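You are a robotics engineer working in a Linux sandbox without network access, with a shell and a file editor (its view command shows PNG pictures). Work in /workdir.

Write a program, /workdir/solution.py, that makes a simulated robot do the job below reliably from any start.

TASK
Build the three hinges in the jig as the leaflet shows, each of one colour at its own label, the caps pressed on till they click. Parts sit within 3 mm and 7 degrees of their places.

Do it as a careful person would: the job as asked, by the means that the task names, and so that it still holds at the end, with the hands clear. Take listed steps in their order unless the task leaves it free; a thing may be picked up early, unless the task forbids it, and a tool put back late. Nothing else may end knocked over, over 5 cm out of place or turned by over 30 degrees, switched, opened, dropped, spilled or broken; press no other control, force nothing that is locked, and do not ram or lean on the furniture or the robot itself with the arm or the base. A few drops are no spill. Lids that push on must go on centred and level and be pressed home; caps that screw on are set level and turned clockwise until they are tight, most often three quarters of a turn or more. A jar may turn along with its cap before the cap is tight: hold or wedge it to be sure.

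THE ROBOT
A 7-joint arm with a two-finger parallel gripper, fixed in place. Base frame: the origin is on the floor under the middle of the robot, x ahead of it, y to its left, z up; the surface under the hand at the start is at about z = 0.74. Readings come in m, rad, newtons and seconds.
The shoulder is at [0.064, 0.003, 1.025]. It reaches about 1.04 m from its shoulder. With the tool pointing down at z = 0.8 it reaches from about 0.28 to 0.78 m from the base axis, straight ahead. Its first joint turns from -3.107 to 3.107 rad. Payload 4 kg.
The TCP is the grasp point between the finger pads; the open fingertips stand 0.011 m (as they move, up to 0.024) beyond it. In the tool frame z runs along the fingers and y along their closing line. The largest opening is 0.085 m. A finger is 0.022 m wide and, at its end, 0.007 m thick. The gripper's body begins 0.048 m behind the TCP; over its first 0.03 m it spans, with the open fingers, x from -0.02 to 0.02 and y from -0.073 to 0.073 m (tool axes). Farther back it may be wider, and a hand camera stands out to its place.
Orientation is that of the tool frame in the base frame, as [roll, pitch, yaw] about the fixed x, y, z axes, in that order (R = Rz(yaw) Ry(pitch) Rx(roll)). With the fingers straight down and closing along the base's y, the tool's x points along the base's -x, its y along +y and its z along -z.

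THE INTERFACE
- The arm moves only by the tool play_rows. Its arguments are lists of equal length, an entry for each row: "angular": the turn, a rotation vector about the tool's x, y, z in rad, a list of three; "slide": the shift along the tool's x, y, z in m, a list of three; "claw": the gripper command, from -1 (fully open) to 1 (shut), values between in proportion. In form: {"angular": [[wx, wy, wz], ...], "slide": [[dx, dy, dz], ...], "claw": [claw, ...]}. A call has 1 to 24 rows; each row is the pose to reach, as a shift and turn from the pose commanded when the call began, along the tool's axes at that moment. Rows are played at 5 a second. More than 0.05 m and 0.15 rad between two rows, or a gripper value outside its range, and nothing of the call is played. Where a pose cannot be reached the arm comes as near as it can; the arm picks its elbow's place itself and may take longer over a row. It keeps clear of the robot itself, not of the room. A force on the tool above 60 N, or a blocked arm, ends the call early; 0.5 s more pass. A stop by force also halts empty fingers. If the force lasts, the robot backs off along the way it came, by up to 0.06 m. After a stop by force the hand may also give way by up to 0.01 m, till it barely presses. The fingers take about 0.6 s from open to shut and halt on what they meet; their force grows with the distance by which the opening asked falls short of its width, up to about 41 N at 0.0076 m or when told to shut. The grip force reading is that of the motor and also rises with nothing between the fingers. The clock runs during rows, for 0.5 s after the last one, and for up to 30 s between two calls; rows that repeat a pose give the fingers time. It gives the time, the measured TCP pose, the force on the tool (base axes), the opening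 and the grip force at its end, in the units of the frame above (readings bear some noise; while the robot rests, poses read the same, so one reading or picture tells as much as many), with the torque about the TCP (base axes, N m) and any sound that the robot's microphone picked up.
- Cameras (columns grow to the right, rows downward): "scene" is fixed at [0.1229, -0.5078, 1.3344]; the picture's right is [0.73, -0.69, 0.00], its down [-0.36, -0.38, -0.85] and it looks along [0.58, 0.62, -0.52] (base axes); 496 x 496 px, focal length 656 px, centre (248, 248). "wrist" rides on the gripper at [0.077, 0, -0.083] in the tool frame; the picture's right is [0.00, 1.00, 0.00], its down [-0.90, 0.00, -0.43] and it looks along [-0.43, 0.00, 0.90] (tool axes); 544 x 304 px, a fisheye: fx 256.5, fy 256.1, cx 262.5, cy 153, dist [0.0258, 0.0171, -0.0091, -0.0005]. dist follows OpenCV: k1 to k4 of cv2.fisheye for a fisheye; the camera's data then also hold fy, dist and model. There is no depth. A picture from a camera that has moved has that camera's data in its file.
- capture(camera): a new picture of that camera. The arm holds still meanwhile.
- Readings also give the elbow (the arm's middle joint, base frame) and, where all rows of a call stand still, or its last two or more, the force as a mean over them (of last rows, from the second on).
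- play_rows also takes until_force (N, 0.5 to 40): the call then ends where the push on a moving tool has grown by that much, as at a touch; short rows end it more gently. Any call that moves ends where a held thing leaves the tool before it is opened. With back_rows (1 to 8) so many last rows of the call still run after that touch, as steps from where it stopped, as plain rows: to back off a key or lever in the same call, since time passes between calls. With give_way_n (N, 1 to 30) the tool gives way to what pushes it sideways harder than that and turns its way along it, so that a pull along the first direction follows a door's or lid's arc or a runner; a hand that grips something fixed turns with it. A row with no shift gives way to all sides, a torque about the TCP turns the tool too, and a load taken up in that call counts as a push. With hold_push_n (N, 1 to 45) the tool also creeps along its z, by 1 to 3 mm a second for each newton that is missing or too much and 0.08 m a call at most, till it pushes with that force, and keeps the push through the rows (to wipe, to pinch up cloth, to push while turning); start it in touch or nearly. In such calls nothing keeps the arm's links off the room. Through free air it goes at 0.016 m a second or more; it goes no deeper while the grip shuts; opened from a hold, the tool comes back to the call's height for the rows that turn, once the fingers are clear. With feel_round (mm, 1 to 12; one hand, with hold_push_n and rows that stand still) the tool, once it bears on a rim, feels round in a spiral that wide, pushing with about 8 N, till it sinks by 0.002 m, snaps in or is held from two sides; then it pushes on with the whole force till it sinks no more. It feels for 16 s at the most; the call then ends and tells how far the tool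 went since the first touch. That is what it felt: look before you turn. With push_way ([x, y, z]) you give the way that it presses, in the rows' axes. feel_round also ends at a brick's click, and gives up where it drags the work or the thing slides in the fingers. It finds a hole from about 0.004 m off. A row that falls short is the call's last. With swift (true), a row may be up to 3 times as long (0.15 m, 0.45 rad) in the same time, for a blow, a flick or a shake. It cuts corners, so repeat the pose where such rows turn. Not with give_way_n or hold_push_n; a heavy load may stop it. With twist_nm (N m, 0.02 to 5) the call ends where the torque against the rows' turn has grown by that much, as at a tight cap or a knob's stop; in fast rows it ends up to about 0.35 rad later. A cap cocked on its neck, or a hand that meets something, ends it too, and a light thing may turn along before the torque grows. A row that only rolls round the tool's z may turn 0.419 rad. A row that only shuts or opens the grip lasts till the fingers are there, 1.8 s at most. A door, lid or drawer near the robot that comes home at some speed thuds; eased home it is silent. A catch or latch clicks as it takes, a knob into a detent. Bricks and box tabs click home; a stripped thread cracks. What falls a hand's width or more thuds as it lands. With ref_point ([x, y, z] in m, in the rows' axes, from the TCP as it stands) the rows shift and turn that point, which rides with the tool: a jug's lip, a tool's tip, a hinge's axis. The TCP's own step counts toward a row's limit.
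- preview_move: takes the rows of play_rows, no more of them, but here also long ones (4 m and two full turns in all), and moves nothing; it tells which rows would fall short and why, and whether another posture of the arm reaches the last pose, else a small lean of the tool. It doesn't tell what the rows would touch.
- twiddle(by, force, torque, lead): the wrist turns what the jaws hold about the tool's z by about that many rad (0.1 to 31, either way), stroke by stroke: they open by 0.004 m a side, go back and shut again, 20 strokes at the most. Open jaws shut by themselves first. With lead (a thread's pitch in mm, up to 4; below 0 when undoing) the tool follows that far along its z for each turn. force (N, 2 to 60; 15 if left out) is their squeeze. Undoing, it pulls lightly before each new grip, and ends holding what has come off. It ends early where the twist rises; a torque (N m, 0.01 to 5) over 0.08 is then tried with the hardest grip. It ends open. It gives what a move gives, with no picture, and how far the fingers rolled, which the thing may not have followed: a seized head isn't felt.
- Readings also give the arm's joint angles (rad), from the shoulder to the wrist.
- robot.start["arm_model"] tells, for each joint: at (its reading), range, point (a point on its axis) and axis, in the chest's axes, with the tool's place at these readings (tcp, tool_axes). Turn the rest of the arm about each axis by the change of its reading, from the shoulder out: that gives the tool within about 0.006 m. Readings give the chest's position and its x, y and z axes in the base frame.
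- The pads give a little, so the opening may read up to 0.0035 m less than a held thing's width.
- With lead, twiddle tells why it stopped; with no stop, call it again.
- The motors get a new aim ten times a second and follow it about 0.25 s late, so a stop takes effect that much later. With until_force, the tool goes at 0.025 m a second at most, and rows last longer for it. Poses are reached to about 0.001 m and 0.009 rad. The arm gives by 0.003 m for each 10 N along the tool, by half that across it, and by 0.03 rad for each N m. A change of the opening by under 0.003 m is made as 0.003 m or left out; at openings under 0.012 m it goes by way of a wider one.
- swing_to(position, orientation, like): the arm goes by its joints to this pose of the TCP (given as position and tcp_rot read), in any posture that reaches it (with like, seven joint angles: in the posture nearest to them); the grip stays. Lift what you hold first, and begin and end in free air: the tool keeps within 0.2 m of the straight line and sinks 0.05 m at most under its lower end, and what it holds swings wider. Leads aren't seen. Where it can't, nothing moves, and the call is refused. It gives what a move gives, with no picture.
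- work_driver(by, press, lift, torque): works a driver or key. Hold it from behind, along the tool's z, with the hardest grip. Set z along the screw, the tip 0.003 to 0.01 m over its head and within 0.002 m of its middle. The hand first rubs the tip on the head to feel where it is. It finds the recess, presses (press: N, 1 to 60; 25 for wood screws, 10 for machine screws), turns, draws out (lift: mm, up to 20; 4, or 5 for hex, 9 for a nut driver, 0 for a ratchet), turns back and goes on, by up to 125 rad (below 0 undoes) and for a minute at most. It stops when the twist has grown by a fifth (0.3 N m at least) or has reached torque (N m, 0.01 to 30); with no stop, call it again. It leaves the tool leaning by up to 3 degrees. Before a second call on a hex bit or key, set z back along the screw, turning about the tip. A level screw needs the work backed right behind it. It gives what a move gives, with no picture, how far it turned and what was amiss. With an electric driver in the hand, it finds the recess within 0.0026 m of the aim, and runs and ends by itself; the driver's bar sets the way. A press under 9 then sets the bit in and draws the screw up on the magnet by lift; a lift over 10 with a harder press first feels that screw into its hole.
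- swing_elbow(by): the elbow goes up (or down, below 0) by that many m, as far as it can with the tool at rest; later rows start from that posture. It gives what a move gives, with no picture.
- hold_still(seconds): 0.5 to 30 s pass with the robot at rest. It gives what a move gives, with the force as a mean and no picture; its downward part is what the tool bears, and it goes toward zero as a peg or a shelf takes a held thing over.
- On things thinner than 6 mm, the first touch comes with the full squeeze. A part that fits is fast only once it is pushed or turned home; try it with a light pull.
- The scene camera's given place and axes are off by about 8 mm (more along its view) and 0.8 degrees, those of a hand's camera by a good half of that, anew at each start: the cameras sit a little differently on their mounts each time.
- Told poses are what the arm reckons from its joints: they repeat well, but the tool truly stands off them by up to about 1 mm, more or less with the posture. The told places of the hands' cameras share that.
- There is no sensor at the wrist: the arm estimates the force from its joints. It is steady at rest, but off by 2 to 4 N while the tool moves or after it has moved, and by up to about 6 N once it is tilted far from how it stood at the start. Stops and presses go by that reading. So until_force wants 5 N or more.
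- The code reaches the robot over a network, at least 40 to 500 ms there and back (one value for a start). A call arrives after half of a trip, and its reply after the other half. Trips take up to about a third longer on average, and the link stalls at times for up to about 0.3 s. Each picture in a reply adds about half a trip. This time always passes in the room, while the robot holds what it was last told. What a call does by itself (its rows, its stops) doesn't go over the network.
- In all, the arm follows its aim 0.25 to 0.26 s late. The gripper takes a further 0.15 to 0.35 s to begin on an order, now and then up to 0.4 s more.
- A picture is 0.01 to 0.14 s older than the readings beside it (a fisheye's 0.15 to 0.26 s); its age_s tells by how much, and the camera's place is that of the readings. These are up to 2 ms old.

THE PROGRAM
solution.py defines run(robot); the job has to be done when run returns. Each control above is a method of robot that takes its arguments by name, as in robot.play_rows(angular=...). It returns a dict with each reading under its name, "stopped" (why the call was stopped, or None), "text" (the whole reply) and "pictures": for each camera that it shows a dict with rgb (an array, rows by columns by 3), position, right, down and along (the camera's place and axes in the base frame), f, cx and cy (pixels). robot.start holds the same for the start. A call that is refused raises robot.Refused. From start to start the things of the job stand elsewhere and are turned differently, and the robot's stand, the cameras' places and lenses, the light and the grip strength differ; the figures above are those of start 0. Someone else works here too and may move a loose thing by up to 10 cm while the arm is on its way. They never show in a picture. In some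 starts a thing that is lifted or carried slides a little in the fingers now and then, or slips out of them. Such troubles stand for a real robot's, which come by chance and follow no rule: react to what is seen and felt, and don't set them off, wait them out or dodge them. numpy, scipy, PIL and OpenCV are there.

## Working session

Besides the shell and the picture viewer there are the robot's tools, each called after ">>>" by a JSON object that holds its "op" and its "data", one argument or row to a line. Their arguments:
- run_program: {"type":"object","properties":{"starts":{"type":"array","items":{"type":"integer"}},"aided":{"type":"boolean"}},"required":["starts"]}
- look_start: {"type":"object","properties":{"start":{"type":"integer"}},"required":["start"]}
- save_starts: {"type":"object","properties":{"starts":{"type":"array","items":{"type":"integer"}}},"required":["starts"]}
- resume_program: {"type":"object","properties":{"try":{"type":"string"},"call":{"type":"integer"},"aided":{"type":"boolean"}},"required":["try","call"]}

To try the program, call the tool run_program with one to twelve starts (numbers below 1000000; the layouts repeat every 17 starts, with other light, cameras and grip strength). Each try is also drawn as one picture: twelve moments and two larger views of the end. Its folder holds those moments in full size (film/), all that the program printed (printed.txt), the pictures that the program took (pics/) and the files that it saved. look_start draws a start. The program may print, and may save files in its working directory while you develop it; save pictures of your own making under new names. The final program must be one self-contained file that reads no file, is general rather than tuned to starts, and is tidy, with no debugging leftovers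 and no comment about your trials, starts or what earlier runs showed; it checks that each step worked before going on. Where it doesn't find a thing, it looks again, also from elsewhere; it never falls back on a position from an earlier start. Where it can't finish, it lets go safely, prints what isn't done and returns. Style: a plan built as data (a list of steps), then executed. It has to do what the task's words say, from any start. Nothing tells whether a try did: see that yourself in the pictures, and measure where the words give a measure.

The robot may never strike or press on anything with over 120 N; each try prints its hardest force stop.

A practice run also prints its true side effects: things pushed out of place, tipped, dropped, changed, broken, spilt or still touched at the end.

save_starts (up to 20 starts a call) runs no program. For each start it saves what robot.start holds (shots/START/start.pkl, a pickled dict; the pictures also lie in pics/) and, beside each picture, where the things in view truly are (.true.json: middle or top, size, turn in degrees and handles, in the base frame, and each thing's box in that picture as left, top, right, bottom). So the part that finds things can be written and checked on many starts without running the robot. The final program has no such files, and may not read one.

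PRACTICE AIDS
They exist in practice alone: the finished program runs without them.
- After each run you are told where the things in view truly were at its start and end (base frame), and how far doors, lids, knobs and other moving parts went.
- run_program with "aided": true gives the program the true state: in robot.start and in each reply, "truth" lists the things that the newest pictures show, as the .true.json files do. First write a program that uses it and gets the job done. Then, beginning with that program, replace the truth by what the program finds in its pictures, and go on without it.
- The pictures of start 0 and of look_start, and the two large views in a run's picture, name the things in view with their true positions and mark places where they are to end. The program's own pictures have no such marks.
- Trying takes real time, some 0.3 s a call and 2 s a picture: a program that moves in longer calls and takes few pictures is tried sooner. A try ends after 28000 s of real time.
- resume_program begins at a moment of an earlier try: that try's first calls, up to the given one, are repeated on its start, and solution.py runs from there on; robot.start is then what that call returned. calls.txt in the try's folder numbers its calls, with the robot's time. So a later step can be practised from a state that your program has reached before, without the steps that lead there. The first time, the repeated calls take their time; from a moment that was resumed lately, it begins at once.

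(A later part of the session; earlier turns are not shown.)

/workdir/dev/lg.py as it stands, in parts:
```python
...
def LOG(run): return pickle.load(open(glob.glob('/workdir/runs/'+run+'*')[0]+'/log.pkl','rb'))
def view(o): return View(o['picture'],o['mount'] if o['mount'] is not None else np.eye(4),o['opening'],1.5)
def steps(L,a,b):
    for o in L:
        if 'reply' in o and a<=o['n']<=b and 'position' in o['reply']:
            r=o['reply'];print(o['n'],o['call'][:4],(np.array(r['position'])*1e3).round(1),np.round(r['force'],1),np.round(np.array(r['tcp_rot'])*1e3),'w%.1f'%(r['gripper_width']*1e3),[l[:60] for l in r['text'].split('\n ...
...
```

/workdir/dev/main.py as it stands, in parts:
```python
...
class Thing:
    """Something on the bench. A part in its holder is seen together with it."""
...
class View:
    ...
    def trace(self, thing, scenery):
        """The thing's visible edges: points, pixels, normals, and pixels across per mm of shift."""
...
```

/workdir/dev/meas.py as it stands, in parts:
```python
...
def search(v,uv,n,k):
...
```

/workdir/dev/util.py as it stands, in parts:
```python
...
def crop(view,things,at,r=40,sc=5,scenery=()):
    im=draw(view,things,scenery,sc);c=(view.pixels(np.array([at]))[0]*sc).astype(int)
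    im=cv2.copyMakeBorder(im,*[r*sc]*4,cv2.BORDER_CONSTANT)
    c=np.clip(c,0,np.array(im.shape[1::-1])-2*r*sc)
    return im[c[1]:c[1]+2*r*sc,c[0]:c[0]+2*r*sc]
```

```bash
cd /workdir && cat dev/lg.py dev/util.py dev/sets.py dev/b4.py dev/p1.py dev/c1.py dev/y10.py dev/build.sh; ls runs | tail -30
```

```text
from util import *
def LOG(run): return pickle.load(open(glob.glob('/workdir/runs/'+run+'*')[0]+'/log.pkl','rb'))
def view(o): return View(o['picture'],o['mount'] if o['mount'] is not None else np.eye(4),o['opening'],1.5)
def steps(L,a,b):
    for o in L:
        if 'reply' in o and a<=o['n']<=b and 'position' in o['reply']:
            r=o['reply'];print(o['n'],o['call'][:4],(np.array(r['position'])*1e3).round(1),np.round(r['force'],1),np.round(np.array(r['tcp_rot'])*1e3),'w%.1f'%(r['gripper_width']*1e3),[l[:60] for l in r['text'].split('\n') if 'heard' in l or 'stopped' in l] or '')
def restore(st):
    b=Bench();bp,lo,hi=st['board'];b.board=Thing('board',bp,shape=Shape([Box(*zip(lo,hi))],spacing=20));b.jig=Thing('jig',st['jig']);b.leaflet=Thing('leaflet',st['leaflet'])
    def T(d):
        t=Thing(d['kind'],d['pose'],d['holder']);t.paint,t.hinge,t.placed,t.trusted=d['paint'],d['hinge'],d['placed'],d.get('trusted',True);return t
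    b.parts=[T(d) for d in st['parts']];b.holders=[T(d) for d in st['holders']];b.labels=st['labels'];b.clutter=st['clutter'];return b
import sys,pickle,json,time,glob
sys.path.insert(0,'/workdir/dev')
from main import *
import main
from show import sheet
np.set_printoptions(suppress=True,precision=2,linewidth=170)
def truth(k):
    T={}
    for c in ('scene','wrist'):
        for t in json.load(open('/workdir/shots/%d/pics/000_%s.true.json'%(k%17,c)))['things']:
            if 'centre' in t: T[(t['name'],tuple(t['centre']))]=t
    return list(T.values())
def draw(view,things,scenery=(),sc=3,col=(255,0,0)):
    im=cv2.resize(view.picture['rgb'],None,fx=sc,fy=sc,interpolation=cv2.INTER_CUBIC).copy()
    for t in things:
        P,uv,n,_=view.trace(t,scenery)
        for p in uv: cv2.circle(im,tuple(np.round((p+.5)*sc-.5).astype(int)),1 if sc>3 else 0,col,-1)
    return im
def crop(view,things,at,r=40,sc=5,scenery=()):
    im=draw(view,things,scenery,sc);c=(view.pixels(np.array([at]))[0]*sc).astype(int)
    im=cv2.copyMakeBorder(im,*[r*sc]*4,cv2.BORDER_CONSTANT)
    c=np.clip(c,0,np.array(im.shape[1::-1])-2*r*sc)
    return im[c[1]:c[1]+2*r*sc,c[0]:c[0]+2*r*sc]
from lg import *
import os
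def survey_set(name):
    "bench without parts, survey views (sweep first)"
    f='/workdir/tmp/S_%s.pkl'%name
    if not os.path.exists(f):
        if name.startswith('010'):
            os.chdir('/workdir');import b1
            b,V=b1.load(int(name[9:]));M=inv(V[0].tool@CAMERA)@V[0].camera;pics=[v.picture for v in V]
            st=dict(board=(b.board.pose,b.board.shape.bounds.low,b.board.shape.bounds.high),jig=b.jig.pose,leaflet=b.leaflet.pose,parts=[],holders=[],labels=b.labels,clutter=b.clutter,mount=M)
        else:
            L=LOG(name);o=[o for o in L if o.get('tag')=='state'][0];st=dict(o['state'],parts=[],holders=[])
            pics=[p['picture'] for p in L if p.get('tag')=='look' and p['n']<=o['n']]
        pickle.dump((st,pics),open(f,'wb'))
    st,pics=pickle.load(open(f,'rb'))
    return restore(st),[View(p,st['mount'],85,1.5) for p in pics]
NAMES=['010_start%d'%k for k in (17,21,22,23,24,25,26,28,29,30,31,33)]+['013_start%d'%k for k in (4,5,13,16)]
from sets import *
for name in (sys.argv[1:] or NAMES):
    b,V=survey_set(name);t0=time.time();k=int(name[9:])
    b.find_parts(V,110)
    pickle.dump(b,open('/workdir/tmp/B_%s.pkl'%name,'wb'))
    T=[t for t in truth(k) if 'jig' not in t['name']];cs=np.array([t['centre'] for t in T])*1e3
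    out=[]
    for p in b.parts+b.holders:
        d=norm(cs-moved(p.pose,p.own_shape.middle),axis=1);i=d.argmin();e=b.judge(p,best_views(p.middle,V,4))
        if 'holder' not in p.kind and (d[i]>3 or not is_upright(p) or T[i]['tilt']>3 or p.kind.split()[0] not in T[i]['name']): out.append('%s d%.1f %d/%d e%.2f'%(p.kind,d[i],T[i]['tilt'],math.degrees(angle_between(p.pose[:3,2],UP)),e.share))
    print(name,len(b.parts),len(b.holders),'%.0fs'%(time.time()-t0),out,[round(float(b.judge(p,best_views(p.middle,V,4)).share),2) for p in b.parts if p.kind=='cap'],flush=True)
from sets import *
class R:
    def __init__(s,k): s.start=pickle.load(open('/workdir/shots/%d/start.pkl'%(k%17),'rb'));s.Refused=KeyError
def desc(T):
    z=T[:3,2];p=math.degrees(math.atan2(T[2,0],-T[2,2]));return 'r%.0f p%.0f h%.0f'%(norm(T[:2,3]),p,math.degrees(bearing(T[:3,0])))
def step(B,p,seat):
    t0=time.time();b=B.bench
    for margin in (4,2,0):
        m=Planner(B.arm,b,p,margin).next_move(seat)
        if m.grasp: break
    else: print('  FAIL',p.kind,p.middle);return None
    fin=bool(seat) and m.place.host is seat.host
    if m.cost>2.5 or not fin or margin<4: print('  ',p.kind,'m%d c%.1f g%.1f w%.0f'%(margin,m.cost,m.grasp.cost,m.grasp.width),desc(m.start@m.grasp.grip),'->',desc(m.place.pose@m.grasp.grip),'seat' if fin else 'stand' if m.place.pose[2,2]>.9 else 'bed','%.1fs'%(time.time()-t0),flush=True)
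    b.remove(p);b.add(p,shift(z=-SEATS[p.kind].drop*fin)@m.place.pose,m.place.host);return fin
if __name__=='__main__':
  for name in sys.argv[1:]:
    B=Builder(R(int(name[9:])));b=B.bench=pickle.load(open('/workdir/tmp/B_%s.pkl'%name,'rb'));print('==',name,int(name[9:])%17)
    for p in [p for p in b.parts if not is_upright(p)]:
        for _ in range(2):
            if not is_upright(p) and step(B,p,None) is None: break
    for kind in SEATS:
        for h in HINGES:
            p=min([p for p in b.parts if p.kind==kind and not p.placed and p.hinge in (h,None)],key=lambda p:p.hinge is None);p.hinge=h;seat=B.seat(kind,h)
            for n in range(4):
                r=step(B,p,seat)
                if r is None: p.pose=seat.pose;p.holder=False
                if r is not False: p.placed=True;break
from lg import *
for run in ('014_start34','014_start38','014_start39','014_start40','014_start41','014_start47','014_start48','014_start50'):
    L=LOG(run);st=[o for o in L if o.get('tag')=='state'][0];n=st['n'];st=st['state']
    looks=[o for o in L if o.get('tag')=='look' and o['n']<=n]
    V=[View(o['picture'],st['mount'],85,1.5) for o in looks[-15:]]
    jig=Thing('jig',st['jig']);T=[t for t in truth(int(run[9:])) if 'jig' in t['name']][0]
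    print(run,len(looks),'mount',untwist(st['mount'])*[1,1,1,1e3,1e3,1e3],'jig off',(jig.middle-np.array(T['centre'])*1e3).round(1),[round(float(evidence(jig,[v],[]).share),2) for v in V[-5:]])
    if run.endswith('38'):
        ims=[cv2.resize(draw(v,[jig],sc=2),None,fx=.72,fy=.72,interpolation=cv2.INTER_AREA) for v in V[-5:]+[V[2]]]
        cv2.imwrite('/workdir/tmp/a.png',np.vstack([np.hstack(ims[i:i+2]) for i in (0,2,4)])[...,::-1])
from lg import *
def state_before(L,n): return [o for o in L if o.get('tag')=='state' and o['n']<=n][-1]['state']
for run,a,z,kind,c in (('013_start13',165,197,'square leaf',(441,-300,758)),('013_start5',232,263,'pin',(654,385,776))):
    L=LOG(run);st=state_before(L,a);b=restore(st)
    vs=[view(o) for o in L if o.get('tag')=='look' and a<o['n']<=z]
    c=np.array(c,float)
    print(run,'local',moved(inv(b.board.pose),c),b.board.shape.bounds.high,len(b.parts))
    ch=b.chart(vs,80,1.3)
    for rest in RESTS:
        if rest.kind==kind:
            for g in b.guesses(ch,rest,b.floors[1:2] if rest.holder else b.floors):
                fit([g],best_views(g.middle,vs,4),b.scenery,RESTING);e=b.judge(g,best_views(g.middle,vs,4))
                if e.share>.28 or norm(g.middle-c)<20: print(rest.level,g.middle.round(),np.round(e,2),paint(upper_side(g),best_views(g.middle,vs,4)).round())
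    ims=[crop(v,[],c,50,3) for v in best_views(c,vs,4)]
    if kind=='pin': ims+=[crop(v,[],np.array([219,602,755.]),50,3) for v in best_views(np.array([219,602,755.]),vs,1)];out=np.vstack([out,np.hstack(ims)])
    else: out=np.hstack((ims*5)[:5])
cv2.imwrite('/workdir/tmp/a.png',out[...,::-1])
#!/bin/bash
cd /workdir; cat src/*.py > dev/main.py; cat dev/main.py "$@" > solution.py
008_start9
009_start4
009_start9
010_start17
010_start21
010_start22
010_start23
010_start24
010_start25
010_start26
010_start28
010_start29
010_start30
010_start31
010_start33
011_start11
011_start9
012_start9
013_start13
013_start16
013_start4
013_start5
014_start34
014_start38
014_start39
014_start40
014_start41
014_start47
014_start48
014_start50
```

```bash
cd /workdir && sed -n 1,75p runs/014_start34/trace.txt | cut -c1-220; cat runs/014_start34/printed.txt | head -20
```

```text
[51] found 15 
[51] mount [ 6.68 -1.04  0.8  -0.37 -1.91  5.68] parts 15 holders 1
[51] ===== fallen -1
[63] inspect cap  e0.68 w 23/5 off [-0.3 -1.   1.6] tilt 94/94
[63] plan c3.0 g1.3 w18 r598 p45 h-97 -> r587 p-49 h-120 cap holder
[70] locate [0. 0. 0.] e0.54 off [-0.2 -1.   1.7] tilt 94/94
[76] picked w 17.2 grip change [ 0.21 -0.   -0.07  0.    0.   -0.  ]
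[81] in hand foot [-1.8   0.24  0.51] turn [-1.15  1.83  2.07] e0.56 off [ 0.3 -0.6  0.3] tilt 2/0
[81] host shift [-1.95 -2.08 -0.  ] goal [576.89 -94.47 776.37]
[86]     touch [577.4 -94.6 781.9]
[89]     touch [577.2 -93.2 782.4]
[92]     touch [576.4 -94.5 782.3]
[95]     touch [577.1 -95.5 782.2]
[98]     touch [578.  -93.3 782.2]
[102] in hand foot [-0.15 -0.08  0.04] turn [ 0.36  2.5  -5.3 ] e0.51 off [ 0.8 -0.7  0.3] tilt 2/1
[102] host shift [-1.83 -1.9  -0.  ] goal [576.74 -94.23 776.04]
[107]     touch [577.2 -94.6 782.2]
[110]     touch [575.4 -95.1 782. ]
[113]     touch [578.1 -94.7 782.2]
[116]     touch [575.7 -92.8 782.2]
[119]     touch [575.6 -95.2 782.2]
[123] in hand foot [0.46 0.14 0.09] turn [-0.18  2.16  0.37] e0.51 off [ 0.2 -1.2  0.9] tilt 0/1
[123] host shift [-1.64 -1.75 -0.  ] goal [577.18 -94.29 776.35]
[128]     touch [576.9 -94.5 782.3]
[131]     touch [578.3 -93.7 782.4]
[134]     touch [575.4 -94.4 782.4]
[137]     touch [578.2 -95.3 782.6]
[140] lowered: foot off [ 1.12  2.85 -0.78] force [ 1.6 -0.1  2.2] w 17.2
[142] ===== square leaf 0
[142] plan c0.6 g0.4 w18 r756 p8 h-7 -> r734 p8 h90 jig
[148] locate [0.07 0.56 0.  ] e0.78 off [ 1.2 -1.2  1.6] tilt 0/0
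[154] picked w 17.2 grip change [-0.46  0.   -0.25  0.   -0.    0.  ]
[155]     ['stopped in row 7: the held thing left the tool; the commanded pose is now the measured one'] [688.7 290.8 839.1]
[156] TROUBLE in lower_into the square leaf slipped out of the hand
[156] TROUBLE in carry the square leaf slipped out of the hand
[156] TROUBLE in mount_part the square leaf slipped out of the hand
[158] ===== square leaf 0
[190] found 15 [('square leaf', 0, [548.0, 506.0, 768.0])]
[200] inspect square leaf flip e0.08 w -44/-52 off [  0.  190.2  -2.4] tilt 0/165
[200] TROUBLE in inspect the square leaf is not where it should be
[200] TROUBLE in carry the square leaf is not where it should be
[200] TROUBLE in mount_part the square leaf is not where it should be
[202] ===== square leaf 0
[234] found 15 [('square leaf', 0, [821.0, -38.0, 764.0])]
[246] inspect square leaf flip e0.06 w -55/-60 off [ 156.2 -327.7   -2.5] tilt 40/158
[246] TROUBLE in inspect the square leaf is not where it should be
[246] TROUBLE in carry the square leaf is not where it should be
[246] TROUBLE in mount_part the square leaf is not where it should be
[248] ===== square leaf 0
[280] found 15 [('square leaf', 0, [552.0, 506.0, 767.0])]
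[290] inspect square leaf flip e0.14 w -25/-38 off [  2.6 189.2   3.2] tilt 0/176
[290] TROUBLE in inspect the square leaf is not where it should be
[290] TROUBLE in carry the square leaf is not where it should be
[290] TROUBLE in mount_part the square leaf is not where it should be
[292] ===== square leaf 0
[324] found 15 [('square leaf', 0, [818.0, 297.0, 763.0])]
[334] inspect square leaf flip e0.09 w -46/-56 off [ 80.5 -94.4  -6.9] tilt 0/159
[334] TROUBLE in inspect the square leaf is not where it should be
[334] TROUBLE in carry the square leaf is not where it should be
[334] TROUBLE in mount_part the square leaf is not where it should be
[336] ===== square leaf 0
[369] found 15 [('square leaf', 0, [817.0, 290.0, 765.0])]
[379] inspect square leaf flip e0.09 w -51/-61 off [  80.  -100.9   -5.9] tilt 0/154
[379] TROUBLE in inspect the square leaf is not where it should be
[379] TROUBLE in carry the square leaf is not where it should be
[379] TROUBLE in mount_part the square leaf is not where it should be
[381] real time 719.6415090560913
put the square leaf on hinge 1: the square leaf slipped out of the hand
put the square leaf on hinge 1: the square leaf is not where it should be
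put the square leaf on hinge 1: the square leaf is not where it should be
put the square leaf on hinge 1: the square leaf is not where it should be
put the square leaf on hinge 1: the square leaf is not where it should be
put the square leaf on hinge 1: the square leaf is not where it should be
Not done: put the square leaf on hinge 1; put the square leaf on hinge 2; put the square leaf on hinge 3; put the pin on hinge 1; put the pin on hinge 2; put the pin on hinge 3; put the washer on hinge 1; put the washer on hinge 2; put the washer on hinge 3; put the round leaf on hinge 1; put the round leaf on hinge 2; put the round leaf on hinge 3; put the cap on hinge 1; put the cap on hinge 2; put the cap on hinge 3; take the hand away
```

```bash
cd /workdir && sed -n 1,200p runs/014_start40/trace.txt | cut -c1-200 | grep -n "" | sed -n 20,75p; cat runs/014_start40/printed.txt | head -20
```

```text
20:[128] locate [ 0.42 -0.22  0.  ] e0.74 off [ 0.1 -0.1  0.1] tilt 0/0
21:[134] picked w 17.2 grip change [-0.41  0.   -0.03  0.    0.    0.  ]
22:[138] in hand foot [-0.42 -0.31 -0.14] turn [ 0.26 -6.76 -3.57] e0.82 off [ 0.2 -0.5  0. ] tilt 0/1
23:[138] host shift [ 0.12 -0.29  0.  ] goal [645.91 134.67 801.34]
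24:[143] lowered: foot off [0.1  0.12 0.06] force [2.  0.  2.6] w 17.2
25:[147] seat True [-0.15  0.48  0.   -4.73 -7.42  4.53] e0.77 off [0.3 0.2 0.3] tilt 0/1
26:[147] ===== square leaf 1
27:[147] plan c0.5 g0.4 w18 r587 p0 h-6 -> r647 p-0 h-90 jig
28:[151] locate [0.41 0.54 0.  ] e0.78 off [-0.4  0.1  0.1] tilt 0/0
29:[157] picked w 17.2 grip change [ 0.01 -0.   -0.04  0.    0.    0.  ]
30:[161] in hand foot [-0.21  0.11 -0.02] turn [-8.61 -2.08  0.16] e0.64 off [ 0.3  0.  -0.4] tilt 0/1
31:[161] host shift [ 0.05 -0.02  0.  ] goal [645.84  35.   801.7 ]
32:[166] lowered: foot off [-0.03  0.07 -0.2 ] force [0.9 0.3 1.1] w 17.2
33:[170] seat True [ -0.08  -0.2   -0.   -12.52   1.45  -3.84] e0.69 off [-0.2 -0.   0.1] tilt 0/1
34:[170] ===== square leaf 2
35:[170] plan c0.5 g0.4 w18 r734 p0 h35 -> r649 p-0 h-90 jig
36:[174] locate [-0.01 -0.3   0.  ] e0.83 off [-0.7  0.   0.1] tilt 0/0
37:[180] picked w 17.2 grip change [ 0.39  0.   -0.51  0.    0.    0.  ]
38:[185] in hand foot [ 0.11  0.07 -0.04] turn [-5.91 -1.13 -4.68] e0.62 off [-0.3 -0.1 -0.5] tilt 0/1
39:[185] host shift [-0.2  -0.16  0.  ] goal [645.93 -65.12 802.27]
40:[190] lowered: foot off [-0.14 -0.1  -0.47] force [ 0.1  1.7 -0.4] w 17.2
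41:[194] seat True [-0.23  0.34 -0.   12.5   3.94  0.87] e0.66 off [0.3 0.1 0. ] tilt 0/1
42:[194] ===== pin 0
43:[194] plan c0.4 g0.4 w8 r572 p-0 h60 -> r660 p0 h15 square leaf
44:[198] locate [-0.07  0.14 -0.  ] e0.69 off [-0.4  0.   1.6] tilt 0/0
45:[204] picked w 8.2 grip change [ 0.07 -0.   -0.51  0.    0.    0.  ]
46:[207] in hand foot [ 0.39 -0.32  0.1 ] turn [ 1.79 -5.55 -0.03] e0.52 off [ 0.1 -0.4  1.2] tilt 0/1
47:[207] host shift [-0.15 -0.7  -0.  ] goal [645.6  134.92 833.04]
48:[212]     touch [645.3 134.7 856.1]
49:[215]     touch [645.8 135.3 856. ]
50:[218]     touch [646.2 134.1 856.3]
51:[221]     touch [646.7 136.1 856.1]
52:[224]     touch [644.7 135.1 856. ]
53:[228] in hand foot [-0.07 -0.28  0.05] turn [ 4.07 -1.91  0.19] e0.12 off [1.4 0.2 0.3] tilt 7/0
54:[228] host shift [-0.08 -0.45  0.  ] goal [645.73 135.2  833.17]
55:[233]     touch [646.7 135.1 855.6]
56:[236]     touch [648.3 135.9 855.4]
57:[239]     touch [646.7 136.3 855.2]
58:[242] lowered: foot off [-2.73 -3.67  0.53] force [-2.5 -2.3  4.8] w 8.2
59:[246] TROUBLE in is_seated the pin is not where it should be
60:[246] TROUBLE in carry the pin is not where it should be
61:[246] TROUBLE in mount_part the pin is not where it should be
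62:[248] ===== pin 0
63:[248] plan c0.4 g0.4 w8 r559 p0 h60 -> r660 p0 h15 square leaf
64:[252] locate [ 0.    0.04 -0.  ] e0.66 off [-0.3 -0.2  1.6] tilt 0/0
65:[258] picked w 8.2 grip change [-0.07 -0.   -0.41  0.    0.    0.  ]
66:[261] in hand foot [ 0.11 -0.33  0.04] turn [ 2.13 -3.28 -0.05] e0.39 off [-0.1  0.1  1.3] tilt 0/0
67:[261] host shift [-0.27 -0.64  0.  ] goal [645.73 135.42 833.01]
68:[266] lowered: foot off [ 0.27 -0.25  0.99] force [1.3 0.8 4. ] w 8.2
69:[270] seat True [-0.1  -0.73  0.    0.81 -0.96 -0.02] e0.64 off [-0.5 -0.3  0.6] tilt 0/0
70:[270] ===== pin 1
71:[270] plan c0.4 g0.4 w8 r550 p-0 h15 -> r647 p0 h0 square leaf
72:[274] locate [ 0.31  0.11 -0.  ] e0.70 off [ 0.1 -0.2  1.6] tilt 0/0
73:[280] picked w 8.2 grip change [-0.05  0.    0.32  0.    0.    0.  ]
74:[283] in hand foot [ 0.11  0.36 -0.01] turn [-9.49 -0.17 -0.1 ] e0.79 off [-0.2 -0.6  0.5] tilt 0/0
75:[283] host shift [-0.47 -0.65  0.  ] goal [645.61  34.83 832.21]
put the pin on hinge 1: the pin is not where it should be
put the pin on hinge 3: no pin is to be found
put the pin on hinge 3: no pin is to be found
put the pin on hinge 3: no pin is to be found
put the pin on hinge 3: no pin is to be found
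put the pin on hinge 3: no pin is to be found
put the pin on hinge 3: no pin is to be found
Not done: put the pin on hinge 3; put the washer on hinge 1; put the washer on hinge 2; put the washer on hinge 3; put the round leaf on hinge 1; put the round leaf on hinge 2; put the round leaf on hinge 3; put the cap on hinge 1; put the cap on hinge 2; put the cap on hinge 3; take the hand away
```

```bash
cd /workdir && cat > dev/z1.py <<'E'
from lg import *
L=LOG('014_start40')
steps(L,204,246)
for o in L:
    if 'reply' in o and o['n'] in (207,228,246) and o['reply'].get('truth'):
        print(o['n'],[(t['name'],t['centre'],t.get('tilt')) for t in o['reply']['truth'] if ('pin' in t['name'] or 'square' in t['name']) and 'centre' in t])
ims=[]
for o in L:
    if o.get('tag')=='grip' and o['n'] in (207,228,261):
        v=view(o);t=Thing(*o['part']);ims.append(crop(v,[t],t.middle,70,4))
cv2.imwrite('/workdir/tmp/a.png',np.hstack(ims)[...,::-1])
E
cd dev && python z1.py
```

```text
204 play [539.1 190.3 865. ] [ 2.  1. -1.] [3142.   -4. 1049.] w8.2 
205 play [634.7 121.6 873.8] [-0.7  0.9 -0.8] [-3138.     0.   269.] w8.2 
206 play [634.7 121.6 873.6] [-0.9  0.9 -0.8] [-3138.     0.   269.] w8.2 
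208 play [645.9 135.  868.9] [ 1.7  0.3 -0.3] [3140.   -7.  260.] w8.2 
209 play [645.6 134.8 864. ] [ 1.5  0.7 -0.1] [3140.   -7.  260.] w8.2 
210 play [645.8 135.3 860.3] [0.7 0.6 0. ] [3140.   -7.  260.] w8.2 
211 play [644.6 134.7 857.2] [ 1.7  0.6 -1.4] [3140.   -7.  260.] w8.2 
212 play [645.3 134.7 856.1] [ 2.3  0.6 -0.1] [3140.   -7.  260.] w8.2 ['stopped in row 6: the force on the tool changed by as much a']
213 play [645.1 134.6 859.4] [ 2.5  0.8 -1. ] [3140.   -7.  260.] w8.2 
214 play [645.5 135.4 858.3] [ 2.8 -0.4 -0.8] [3140.   -7.  260.] w8.2 
215 play [645.8 135.3 856. ] [ 2.8 -0.2  0. ] [3140.   -7.  260.] w8.2 ['stopped in row 6: the force on the tool changed by as much a']
216 play [645.1 134.3 860.2] [ 1.4  0.2 -2.5] [3140.   -7.  260.] w8.2 
217 play [646.1 133.8 857.8] [0.7 1.2 0.1] [3140.   -7.  260.] w8.2 
218 play [646.2 134.1 856.3] [1.6 0.5 0.2] [3140.   -7.  260.] w8.2 ['stopped in row 6: the force on the tool changed by as much a']
219 play [645.7 135.6 859.6] [0.3 0.4 0.3] [3140.   -7.  260.] w8.2 
220 play [646.  136.7 858.3] [0.1 0.  0.1] [3140.   -7.  260.] w8.2 
221 play [646.7 136.1 856.1] [ 1.2  0.6 -0.3] [3140.   -7.  260.] w8.2 ['stopped in row 7: the force on the tool changed by as much a']
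222 play [644.  134.3 860.1] [-0.5  1.  -2.6] [3140.   -7.  260.] w8.2 
223 play [643.8 134.4 857.2] [ 1.  -0.4 -0.1] [3140.   -7.  260.] w8.2 
224 play [644.7 135.1 856. ] [0.  0.2 0.5] [3140.   -9.  269.] w8.2 ['stopped in row 6: the force on the tool changed by as much a']
225 play [644.4 134.6 867.9] [ 1.   1.1 -1.4] [3140.   -9.  269.] w8.2 
226 play [633.9 121.2 873. ] [ 1.1  1.6 -0.7] [3140.   -9.  269.] w8.2 
227 play [633.9 121.3 872.8] [ 1.   1.7 -0.7] [3140.   -9.  269.] w8.2 
229 play [645.4 135.  869.4] [-0.6  0.8 -0.3] [3140.   -9.  260.] w8.2 
230 play [645.6 135.2 864. ] [1.8 0.5 0. ] [3140.   -9.  260.] w8.2 
231 play [646.5 135.1 860.6] [1.  0.1 0.7] [3140.   -9.  260.] w8.2 
232 play [645.3 135.3 856.9] [-0.1  0.6  0.5] [3140.   -7.  260.] w8.2 
233 play [646.7 135.1 855.6] [0.6 1.4 0.4] [3140.   -9.  260.] w8.2 ['stopped in row 6: the force on the tool changed by as much a']
234 play [645.8 134.6 859.2] [ 1.4  1.1 -1. ] [3133.   -3.  260.] w8.2 
235 play [647.1 135.1 858.1] [ 0.3  0.3 -0.8] [3133.   -1.  260.] w8.2 
236 play [648.3 135.9 855.4] [1.7 1.6 0.8] [3133.   -5.  262.] w8.2 ['stopped in row 7: the force on the tool changed by as much a']
237 play [643.7 135.4 859.9] [ 0.7  1.6 -0.4] [3140.  -10.  262.] w8.2 
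238 play [645.4 136.1 856.3] [ 0.1  0.4 -0.1] [3140.  -10.  260.] w8.2 
239 play [646.7 136.3 855.2] [ 0.4 -0.4 -0.5] [3140.  -18.  260.] w8.2 ['stopped in row 7: the force on the tool changed by as much a']
240 play [644.8 133.8 858.9] [ 2.1 -0.3 -1.5] [3138.   -3.  262.] w8.2 
241 play [644.7 134.1 857.3] [ 1.7 -0.5 -0.9] [3138.   -3.  260.] w8.2 
242 play [643.8 131.9 833.7] [-2.5 -2.3  4.8] [3134.    5.  260.] w8.2 
243 play [643.5 131.8 833.6] [2.  1.  1.3] [3133.    7.  260.] w22.6 
244 play [645.4 134.  887.4] [ 0.8 -0.7 -0.8] [3135.   -5.  260.] w22.6 
245 play [645.3 134.  887.1] [ 0.8 -0.8 -0.6] [3135.   -5.  260.] w22.6 
207 [('square hinge leaf', [0.646, 0.117, 0.778], 0), ('hinge pin', [0.635, 0.122, 0.84], 0), ('square hinge leaf', [0.646, 0.017, 0.778], 0), ('hinge pin', [0.54, 0.148, 0.776], 0), ('square hinge leaf', [0.646, -0.083, 0.778], 0), ('hinge pin', [0.54, 0.106, 0.776], 0)]
228 [('square hinge leaf', [0.646, 0.117, 0.778], 0), ('hinge pin', [0.633, 0.121, 0.84], 7), ('square hinge leaf', [0.646, 0.017, 0.778], 0), ('hinge pin', [0.54, 0.148, 0.776], 0), ('square hinge leaf', [0.646, -0.083, 0.778], 0), ('hinge pin', [0.54, 0.106, 0.776], 0)]
246 [('square hinge leaf', [0.646, 0.117, 0.778], 0), ('hinge pin', [0.603, 0.114, 0.771], 46), ('square hinge leaf', [0.646, 0.017, 0.778], 0), ('hinge pin', [0.54, 0.148, 0.776], 0), ('square hinge leaf', [0.646, -0.083, 0.778], 0), ('hinge pin', [0.54, 0.106, 0.776], 0)]
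```

View /workdir/tmp/a.png

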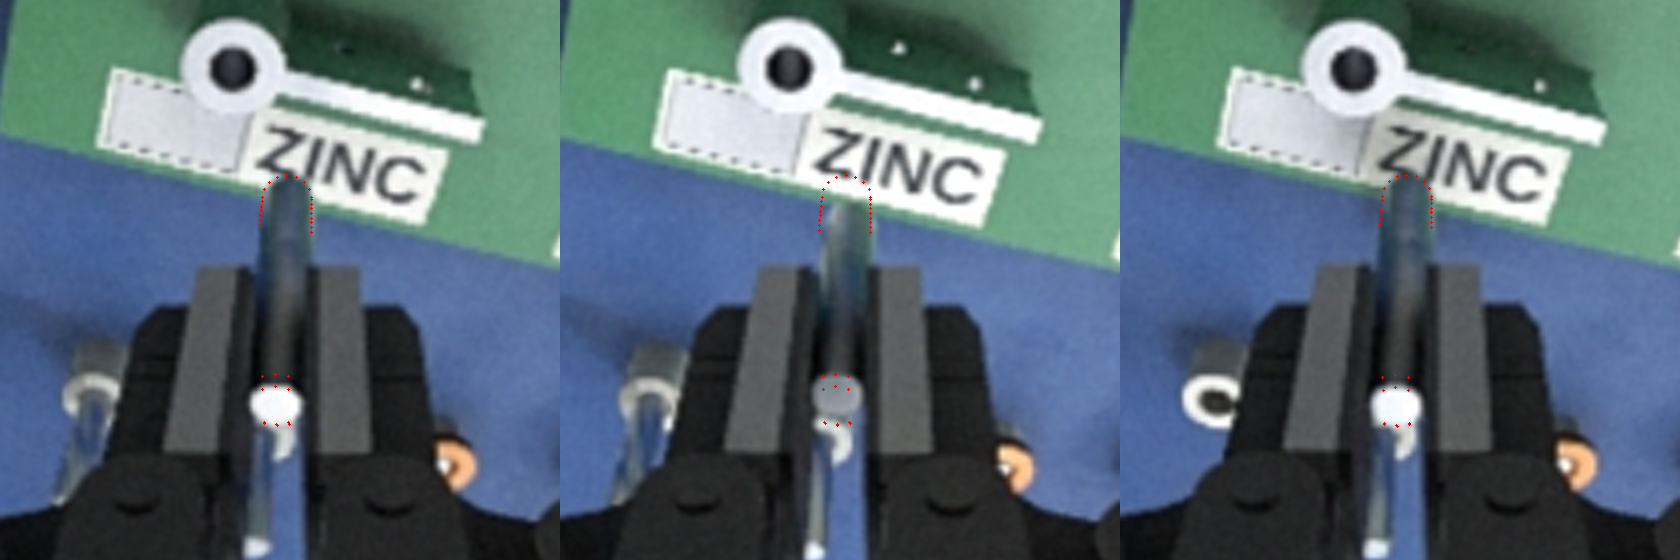

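```bash
cd /workdir && grep -H -B4 -A6 "left the tool" runs/01[1-4]*/trace.txt | grep -v "TROUBLE in carry\|TROUBLE in mount_part" | cut -c6-200; grep -n "did not get hold" -B5 runs/014_start50/trace.txt | grep -v "TROUBLE in carry\|TROUBLE in mount_part" | cut -c1-200
```

```text
013_start16/trace.txt-[94] inspect [   1.24   -7.5    35.78 3064.16  397.89   -6.97] off [ 0.4  0.5 -0. ] tilt 92/93
013_start16/trace.txt-[94] plan c8.0 g2.7 w54 r535 p-44 h103 -> r553 p49 h150 None
013_start16/trace.txt-[98] locate [-0.05 -0.52  0.  ] e0.78 off [ 0.5 -0.  -0. ] tilt 92/93
013_start16/trace.txt-[104] picked w 54.0 grip change [-0.27  0.   -0.12 -0.   -0.   -0.  ]
013_start16/trace.txt:[105]     play_rows ['stopped in row 4: the held thing left the tool; the commanded pose is now the measured one']
013_start16/trace.txt-[106] TROUBLE in lower_into the square leaf slipped out of the hand
013_start16/trace.txt-[108] ===== square leaf 1
013_start16/trace.txt-[140] found 15 [('square leaf', 1, [465.0, 268.0, 746.0])]
013_start16/trace.txt-[152] inspect [  0.28   0.1    0.67 -44.41  20.2  120.86] off [ 0.5 -0.3 -3.1] tilt 94/88

013_start16/trace.txt-[370] ===== round leaf 0
013_start16/trace.txt-[370] plan c0.5 g0.4 w18 r732 p0 h-98 -> r647 p0 h-70 pin
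013_start16/trace.txt-[374] locate [-0.33 -0.05  0.  ] e0.74 off [ 0.2  0.3 -0.3] tilt 0/0
013_start16/trace.txt-[380] picked w 17.3 grip change [-0.03  0.   -0.01  0.    0.    0.  ]
013_start16/trace.txt:[382]     play_rows ['stopped in row 6: the held thing left the tool; the commanded pose is now the measured one']
013_start16/trace.txt-[383] TROUBLE in lower_into the round leaf slipped out of the hand
013_start16/trace.txt-[385] ===== round leaf 0
013_start16/trace.txt-[418] found 15 [('round leaf', 0, [734.0, -179.0, 756.0])]
013_start16/trace.txt-[430] inspect [   3.23    1.08   -3.23   24.99 -169.64  -35.23] off [ 0.4 -0.1  0. ] tilt 90/90
013_start16/trace.txt-[430] plan c15.1 g3.2 w48 r758 p0 h-86 -> r560 p-0 h-0 None

014_start34/trace.txt-[142] ===== square leaf 0
014_start34/trace.txt-[142] plan c0.6 g0.4 w18 r756 p8 h-7 -> r734 p8 h90 jig
014_start34/trace.txt-[148] locate [0.07 0.56 0.  ] e0.78 off [ 1.2 -1.2  1.6] tilt 0/0
014_start34/trace.txt-[154] picked w 17.2 grip change [-0.46  0.   -0.25  0.   -0.    0.  ]
014_start34/trace.txt:[155]     ['stopped in row 7: the held thing left the tool; the commanded pose is now the measured one'] [688.7 290.8 839.1]
014_start34/trace.txt-[156] TROUBLE in lower_into the square leaf slipped out of the hand
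014_start34/trace.txt-[158] ===== square leaf 0
014_start34/trace.txt-[190] found 15 [('square leaf', 0, [548.0, 506.0, 768.0])]
014_start34/trace.txt-[200] inspect square leaf flip e0.08 w -44/-52 off [  0.  190.2  -2.4] tilt 0/165

014_start47/trace.txt-[84] ===== square leaf 0
014_start47/trace.txt-[84] plan c0.5 g0.4 w18 r691 p0 h-28 -> r697 p0 h-90 jig
014_start47/trace.txt-[88] locate [ 0.13 -0.05  0.  ] e0.61 off [ 0.4 -0.6  0.9] tilt 0/0
014_start47/trace.txt-[94] picked w 17.1 grip change [-0.06 -0.   -0.87  0.    0.    0.  ]
014_start47/trace.txt:[95]     ['stopped in row 5: the held thing left the tool; the commanded pose is now the measured one'] [676.9 135.5 840.9]
014_start47/trace.txt-[96] TROUBLE in lower_into the square leaf slipped out of the hand
014_start47/trace.txt-[98] ===== square leaf 0
014_start47/trace.txt-[130] found 15 [('square leaf', 0, [683.0, 158.0, 769.0])]
014_start47/trace.txt-[141] inspect square leaf  e0.56 w 104/80 off [ 0.1 -0.   1. ] tilt 0/0

014_start47/trace.txt-[257] ===== pin 2
014_start47/trace.txt-[257] plan c0.4 g0.4 w8 r592 p-0 h-0 -> r716 p0 h-15 square leaf
014_start47/trace.txt-[261] locate [ 0.43  0.1  -0.  ] e0.70 off [ 1.  -0.2  2.4] tilt 0/0
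014_start47/trace.txt-[267] picked w 8.1 grip change [ 0.18 -0.   -0.09  0.    0.    0.  ]
014_start47/trace.txt:[268]     ['stopped in row 4: the held thing left the tool; the commanded pose is now the measured one'] [644.3 -36.5 868.9]
014_start47/trace.txt-[269] TROUBLE in lower_into the pin slipped out of the hand
014_start47/trace.txt-[271] ===== pin 2
014_start47/trace.txt-[303] found 14 []
014_start47/trace.txt-[369] found 14 []

014_start50/trace.txt-[382] lowered: foot off [0.3  0.3  0.23] force [1.5 2.1 0.6] w 54.1
014_start50/trace.txt-[384] plan c0.5 g0.4 w18 r571 p0 h60 -> r672 p-0 h-70 jig
014_start50/trace.txt-[391] locate [-0.53  0.88 -0.  ] e0.82 off [ 0.5 -0.4  1. ] tilt 0/0
014_start50/trace.txt-[397] picked w 17.3 grip change [ 0.51 -0.   -0.49  0.    0.    0.  ]
014_start50/trace.txt:[399]     ['stopped in row 9: the held thing left the tool; the commanded pose is now the measured one'] [539.2 289.4 866.9]
014_start50/trace.txt-[400] TROUBLE in lower_into the square leaf slipped out of the hand
014_start50/trace.txt-[402] ===== square leaf 1
014_start50/trace.txt-[436] found 15 [('square leaf', 1, [525.0, 330.0, 769.0])]
014_start50/trace.txt-[446] inspect square leaf  e0.66 w 135/113 off [ 0.  -0.5  1.2] tilt 0/0
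3-[51] ===== fallen -1
4-[63] inspect square leaf  e0.40 w 62/61 off [11.4 -5.6  2.1] tilt 92/83
5-[63] plan c9.5 g1.2 w36 r537 p-3 h108 -> r584 p-8 h60 None
6-[67] locate [-0.03 -0.49  0.  ] e0.45 off [11.1 -6.   2.1] tilt 92/83
7-[71]     touch [478.9 241.4 781.2]
8:[71] TROUBLE in pick the fingers did not get hold of the square leaf
--
48-[237] found 15 [('square leaf', 1, [477.0, 254.0, 757.0])]
49-[249] inspect square leaf  e0.38 w 57/56 off [11.2 -6.   2.1] tilt 92/83
50-[249] plan c9.4 g1.2 w36 r536 p-3 h107 -> r584 p-8 h60 None
51-[253] locate [-0.09 -0.37  0.  ] e0.45 off [11.  -6.3  2.1] tilt 92/83
52-[257]     touch [478.2 241.6 781.2]
53:[257] TROUBLE in pick the fingers did not get hold of the square leaf
--
57-[293] found 15 [('square leaf', 1, [477.0, 254.0, 757.0])]
58-[305] inspect square leaf  e0.39 w 58/57 off [10.5 -6.   1.9] tilt 92/83
59-[305] plan c9.4 g1.2 w36 r536 p-3 h107 -> r584 p-8 h60 None
60-[309] locate [-0.06 -0.39  0.  ] e0.46 off [10.4 -6.4  1.9] tilt 92/83
61-[313]     touch [478.9 240.5 781.3]
62:[313] TROUBLE in pick the fingers did not get hold of the square leaf
```

```bash
cd /workdir && python - <<'E'
import re,glob
for f in sorted(glob.glob('runs/01[1-4]*/trace.txt')):
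    n=0;t=0;L=open(f).read().split('\n');k=''
    for i,l in enumerate(L):
        if '=====' in l:k=l.split('=====')[1]
        if 'in hand' in l:
            n+=1
            m=re.search(r'off \[(.*?)\] tilt (\d+)/(\d+)',l)
            foot=[float(x) for x in re.search(r'foot \[(.*?)\]',l).group(1).split()] if 'foot [' in l else [0]
            if m:
                off=[float(x) for x in m.group(1).split()]
                if abs(int(m.group(2))-int(m.group(3)))>2 or max(map(abs,off[:2]))>1.6 or abs(off[2])>2.9 or max(map(abs,foot))>1.5: print(f[5:16],k,l[:150])
        if 'touch' in l:t+=1
    print(f[5:16],n,'touches',t)
E
```

```text
011_start11 0 touches 0
011_start9/ 0 touches 0
012_start9/  pin 0 [138] in hand foot [-0.79  0.48  1.83] turn [-0.58  0.77 -2.86] e0.70 off [-0.4  0.2  0.8] tilt 0/0
012_start9/  cap 0 [340] in hand foot [ 1.88  0.04 -2.91] turn [-0.35 15.03  1.35] e0.68 off [1.6 1.4 3.5] tilt 0/1
012_start9/ 15 touches 0
013_start13  square leaf 2 [140] in hand foot [-0.02  0.03  0.02] turn [-2.8  -1.92 -3.31] e0.25 off [-3.6 -0.7 -0.8] tilt 0/0
013_start13  square leaf 2 [151] in hand foot [-0.23  0.08  0.07] turn [-3.85 -0.53 -5.08] e0.25 off [-3.8 -0.2 -0.3] tilt 0/0
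013_start13 5 touches 0
013_start16 16 touches 0
013_start4/  pin 2 [181] in hand foot [ 3.6  -0.02  2.54] turn [ 0.12 95.11  0.45] e0.16 off [-0.2 -1.2 -0.5] tilt 0/5
013_start4/  pin 2 [415] in hand foot [-5.2  -0.99 14.23] turn [  -0.63 -343.89  -21.77] e0.51 off [-1.6 -0.3 -7. ] tilt 90/70
013_start4/  pin 2 [450] in hand foot [0.46 0.92 0.06] turn [-3.2  -0.25 22.65] e0.90 off [-1.2  0.6  0.5] tilt 179/1
013_start4/ 11 touches 0
013_start5/  pin 0 [175] in hand foot [ 3.24  0.06 -4.25] turn [ 0.98 82.19  0.62] e0.51 off [-0.3 -0.6  7.1] tilt 0/5
013_start5/ 7 touches 0
014_start34  fallen -1 [81] in hand foot [-1.8   0.24  0.51] turn [-1.15  1.83  2.07] e0.56 off [ 0.3 -0.6  0.3] tilt 2/0
014_start34 3 touches 14
014_start38  square leaf 0 [150] in hand foot [-0.24 -1.36 -1.15] turn [ -8.72 -18.01  -2.39] e0.81 off [-2.5  0.5  4.1] tilt 1/1
014_start38  square leaf 0 [185] in hand foot [-2.41 -0.2   2.73] turn [-38.22 -30.36  -9.26] e0.61 off [ 0.3 -1.8  3.7] tilt 1/3
014_start38  square leaf 0 [206] in hand foot [-0.15 -0.17  0.09] turn [ 1.7   1.5  -0.45] e0.50 off [ 0.1 -1.5  4.2] tilt 1/0
014_start38  square leaf 0 [240] in hand foot [-0.42 -1.47  1.44] turn [ -4.27 -17.16   9.4 ] e0.68 off [ 0.8 -2.8  4.3] tilt 1/1
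014_start38  square leaf 0 [261] in hand foot [-0.    0.03 -0.05] turn [ 1.43 -1.8  -5.32] e0.53 off [ 0.  -2.6  4.5] tilt 0/0
014_start38  square leaf 0 [282] in hand foot [-0.12 -0.24 -0.08] turn [ 6.07 -2.    2.89] e0.68 off [ 0.5 -1.8  5. ] tilt 0/1
014_start38  square leaf 0 [303] in hand foot [-0.04 -0.12 -0.07] turn [ 1.12 -1.11  3.48] e0.71 off [ 0.2 -2.   4.7] tilt 1/0
014_start38 7 touches 34
014_start39  fallen -1 [156] in hand foot [-0.46  0.04 -0.09] turn [-0.14 -0.8  -1.54] e0.55 off [ 0.8 -1.1 -0.8] tilt 9/0
014_start39  cap 0 [470] in hand foot [ 1.08  0.33 -2.09] turn [0.6  0.98 0.64] e0.68 off [ 0.8 -0.6  1.8] tilt 1/0
014_start39 19 touches 0
014_start40  pin 0 [228] in hand foot [-0.07 -0.28  0.05] turn [ 4.07 -1.91  0.19] e0.12 off [1.4 0.2 0.3] tilt 7/0
014_start40 9 touches 8
014_start41  cap 0 [415] in hand foot [ 1.34  0.01 -2.19] turn [-0.01  0.48  0.02] e0.74 off [ 0.5 -0.2  2.9] tilt 0/0
014_start41  cap 2 [472] in hand foot [ 1.    0.01 -1.92] turn [-0.63  0.29 -0.  ] e0.95 off [0.4 0.1 1.8] tilt 0/0
014_start41 17 touches 0
014_start47  square leaf 2 [203] in hand foot [-1.89  0.22  1.05] turn [ -6.91 -33.93 -47.43] e0.61 off [ 0.3  0.3 -0.2] tilt 1/2
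014_start47 6 touches 0
014_start48  pin 2 [230] in hand foot [0.26 0.02 0.03] turn [ 2.12 -1.22  0.  ] e0.52 off [1.8 0.2 1.7] tilt 0/0
014_start48 16 touches 2
014_start50  square leaf 0 [129] in hand foot [ 0.69 -0.17  0.02] turn [ 0.98 -1.41  2.61] e0.66 off [ 0.9 -0.8  2. ] tilt 3/0
014_start50  square leaf 0 [150] in hand foot [ 0.39 -0.02  0.08] turn [ 1.1  -3.77 -1.1 ] e0.60 off [ 1.  -1.6  2.9] tilt 7/0
014_start50  square leaf 0 [171] in hand foot [ 0.19 -0.03  0.04] turn [ 1.61 -2.74 -1.36] e0.62 off [ 1.2 -2.5  2.6] tilt 7/0
014_start50  square leaf 0 [192] in hand foot [-0.1   0.04  0.  ] turn [-0.62 -3.83 -1.88] e0.64 off [ 0.2 -2.3  2.9] tilt 7/0
014_start50  cap 0 [707] in hand foot [ 1.03 -0.15 -2.33] turn [ 0.11  0.34 -0.15] e0.85 off [0.9 0.3 2.3] tilt 0/0
014_start50 20 touches 19
```

```bash
cd /workdir && sed -n 9,47p runs/014_start50/trace.txt | grep -v "TROUBLE in carry\|TROUBLE in mount_part" | cut -c1-170; grep -A12 "===== pin 2" runs/014_start48/trace.txt | cut -c1-170
```

```text
[86] inspect cap  e0.68 w 22/12 off [0.1 0.4 1. ] tilt 94/94
[86] plan c3.6 g1.3 w18 r593 p45 h-82 -> r558 p-49 h-135 cap holder
[91] locate [0. 0. 0.] e0.64 off [0.2 0.4 1.1] tilt 94/94
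[97] picked w 17.3 grip change [ 0.6  -0.   -0.08  0.    0.   -0.  ]
[103] in hand foot [-0.48 -0.07  0.04] turn [-0.    2.44  1.62] e0.55 off [-0.5 -1.4  1.1] tilt 1/0
[103] host shift [ 0.07 -0.14  0.  ] goal [ 524.93 -186.33  776.05]
[108] lowered: foot off [-0.24 -0.33  0.07] force [0.5 1.9 3. ] w 16.7
[110] ===== square leaf 0
[110] plan c0.5 g0.4 w18 r630 p-0 h109 -> r646 p-0 h-70 jig
[118] locate [ 0.21 -0.02  0.  ] e0.84 off [-0.1 -0.6  1. ] tilt 0/0
[124] picked w 17.3 grip change [ 0.2  -0.   -0.24  0.    0.    0.  ]
[129] in hand foot [ 0.69 -0.17  0.02] turn [ 0.98 -1.41  2.61] e0.66 off [ 0.9 -0.8  2. ] tilt 3/0
[129] host shift [ 0.35 -0.07  0.  ] goal [636.72 106.64 802.71]
[134]     touch [636.8 106.9 814.5]
[137]     touch [636.8 107.7 814.6]
[140]     touch [637.2 105.2 813.8]
[143]     touch [638.  105.1 813.9]
[146]     touch [636.7 107.  814.2]
[150] in hand foot [ 0.39 -0.02  0.08] turn [ 1.1  -3.77 -1.1 ] e0.60 off [ 1.  -1.6  2.9] tilt 7/0
[150] host shift [ 0.57 -0.31  0.  ] goal [636.31 107.25 802.63]
[155]     touch [636.5 106.6 814.2]
[158]     touch [636.5 106.2 814.2]
[161]     touch [637.  108.1 814.5]
[164]     touch [635.3 108.2 814.7]
[167]     touch [637.6 105.2 813.6]
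[171] in hand foot [ 0.19 -0.03  0.04] turn [ 1.61 -2.74 -1.36] e0.62 off [ 1.2 -2.5  2.6] tilt 7/0
[171] host shift [ 0.39 -0.2   0.  ] goal [636.5  107.68 802.7 ]
[176]     touch [637.1 106.6 814. ]
[179]     touch [636.5 109.2 814.5]
[182]     touch [635.9 106.7 814.3]
[185]     touch [637.7 107.2 814.3]
[188]     touch [635.4 109.7 814.3]
[192] in hand foot [-0.1   0.04  0.  ] turn [-0.62 -3.83 -1.88] e0.64 off [ 0.2 -2.3  2.9] tilt 7/0
[192] host shift [ 0.19  0.09 -0.  ] goal [636.57 107.62 802.72]
[197]     touch [636.7 107.6 814.2]
[200] lowered: foot off [ 0.1  -1.33 -0.32] force [0.3 2.6 3. ] w 17.3
[204] seat True [ 0.22  0.5   0.    5.83 13.36  4.23] e0.80 off [1.  0.  0.8] tilt 0/1
[204] ===== square leaf 1
[217] ===== pin 2
[217] plan c0.4 g0.4 w8 r606 p-0 h15 -> r706 p0 h-15 square leaf
[221] locate [ 0.3   0.17 -0.  ] e0.70 off [0.4 0.8 2.4] tilt 0/0
[227] picked w 8.1 grip change [ 0.23 -0.   -0.6   0.    0.    0.  ]
[230] in hand foot [0.26 0.02 0.03] turn [ 2.12 -1.22  0.  ] e0.52 off [1.8 0.2 1.7] tilt 0/0
[230] host shift [ 0.29 -0.24  0.  ] goal [ 696.86 -114.6   834.07]
[235] lowered: foot off [0.55 0.23 0.83] force [0.3 0.4 3.4] w 8.1
[239] seat True [-0.05  0.5   0.    2.38 -6.8  -0.1 ] e0.50 off [0.5 1.2 1.4] tilt 0/0
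[239] ===== washer 0
[239] plan c0.7 g0.7 w18 r597 p0 h-45 -> r701 p-0 h15 pin
[243] locate [ 0.15 -0.04 -0.  ] e0.72 off [0.3 0.3 1.4] tilt 0/0
[249] picked w 17.6 grip change [ 0.57  0.   -0.74  0.    0.    0.  ]
[252] in hand foot [0.04 0.3  0.07] turn [ 0.21  1.89 -0.42] e0.97 off [0.4 0.7 0.8] tilt 0/0
```

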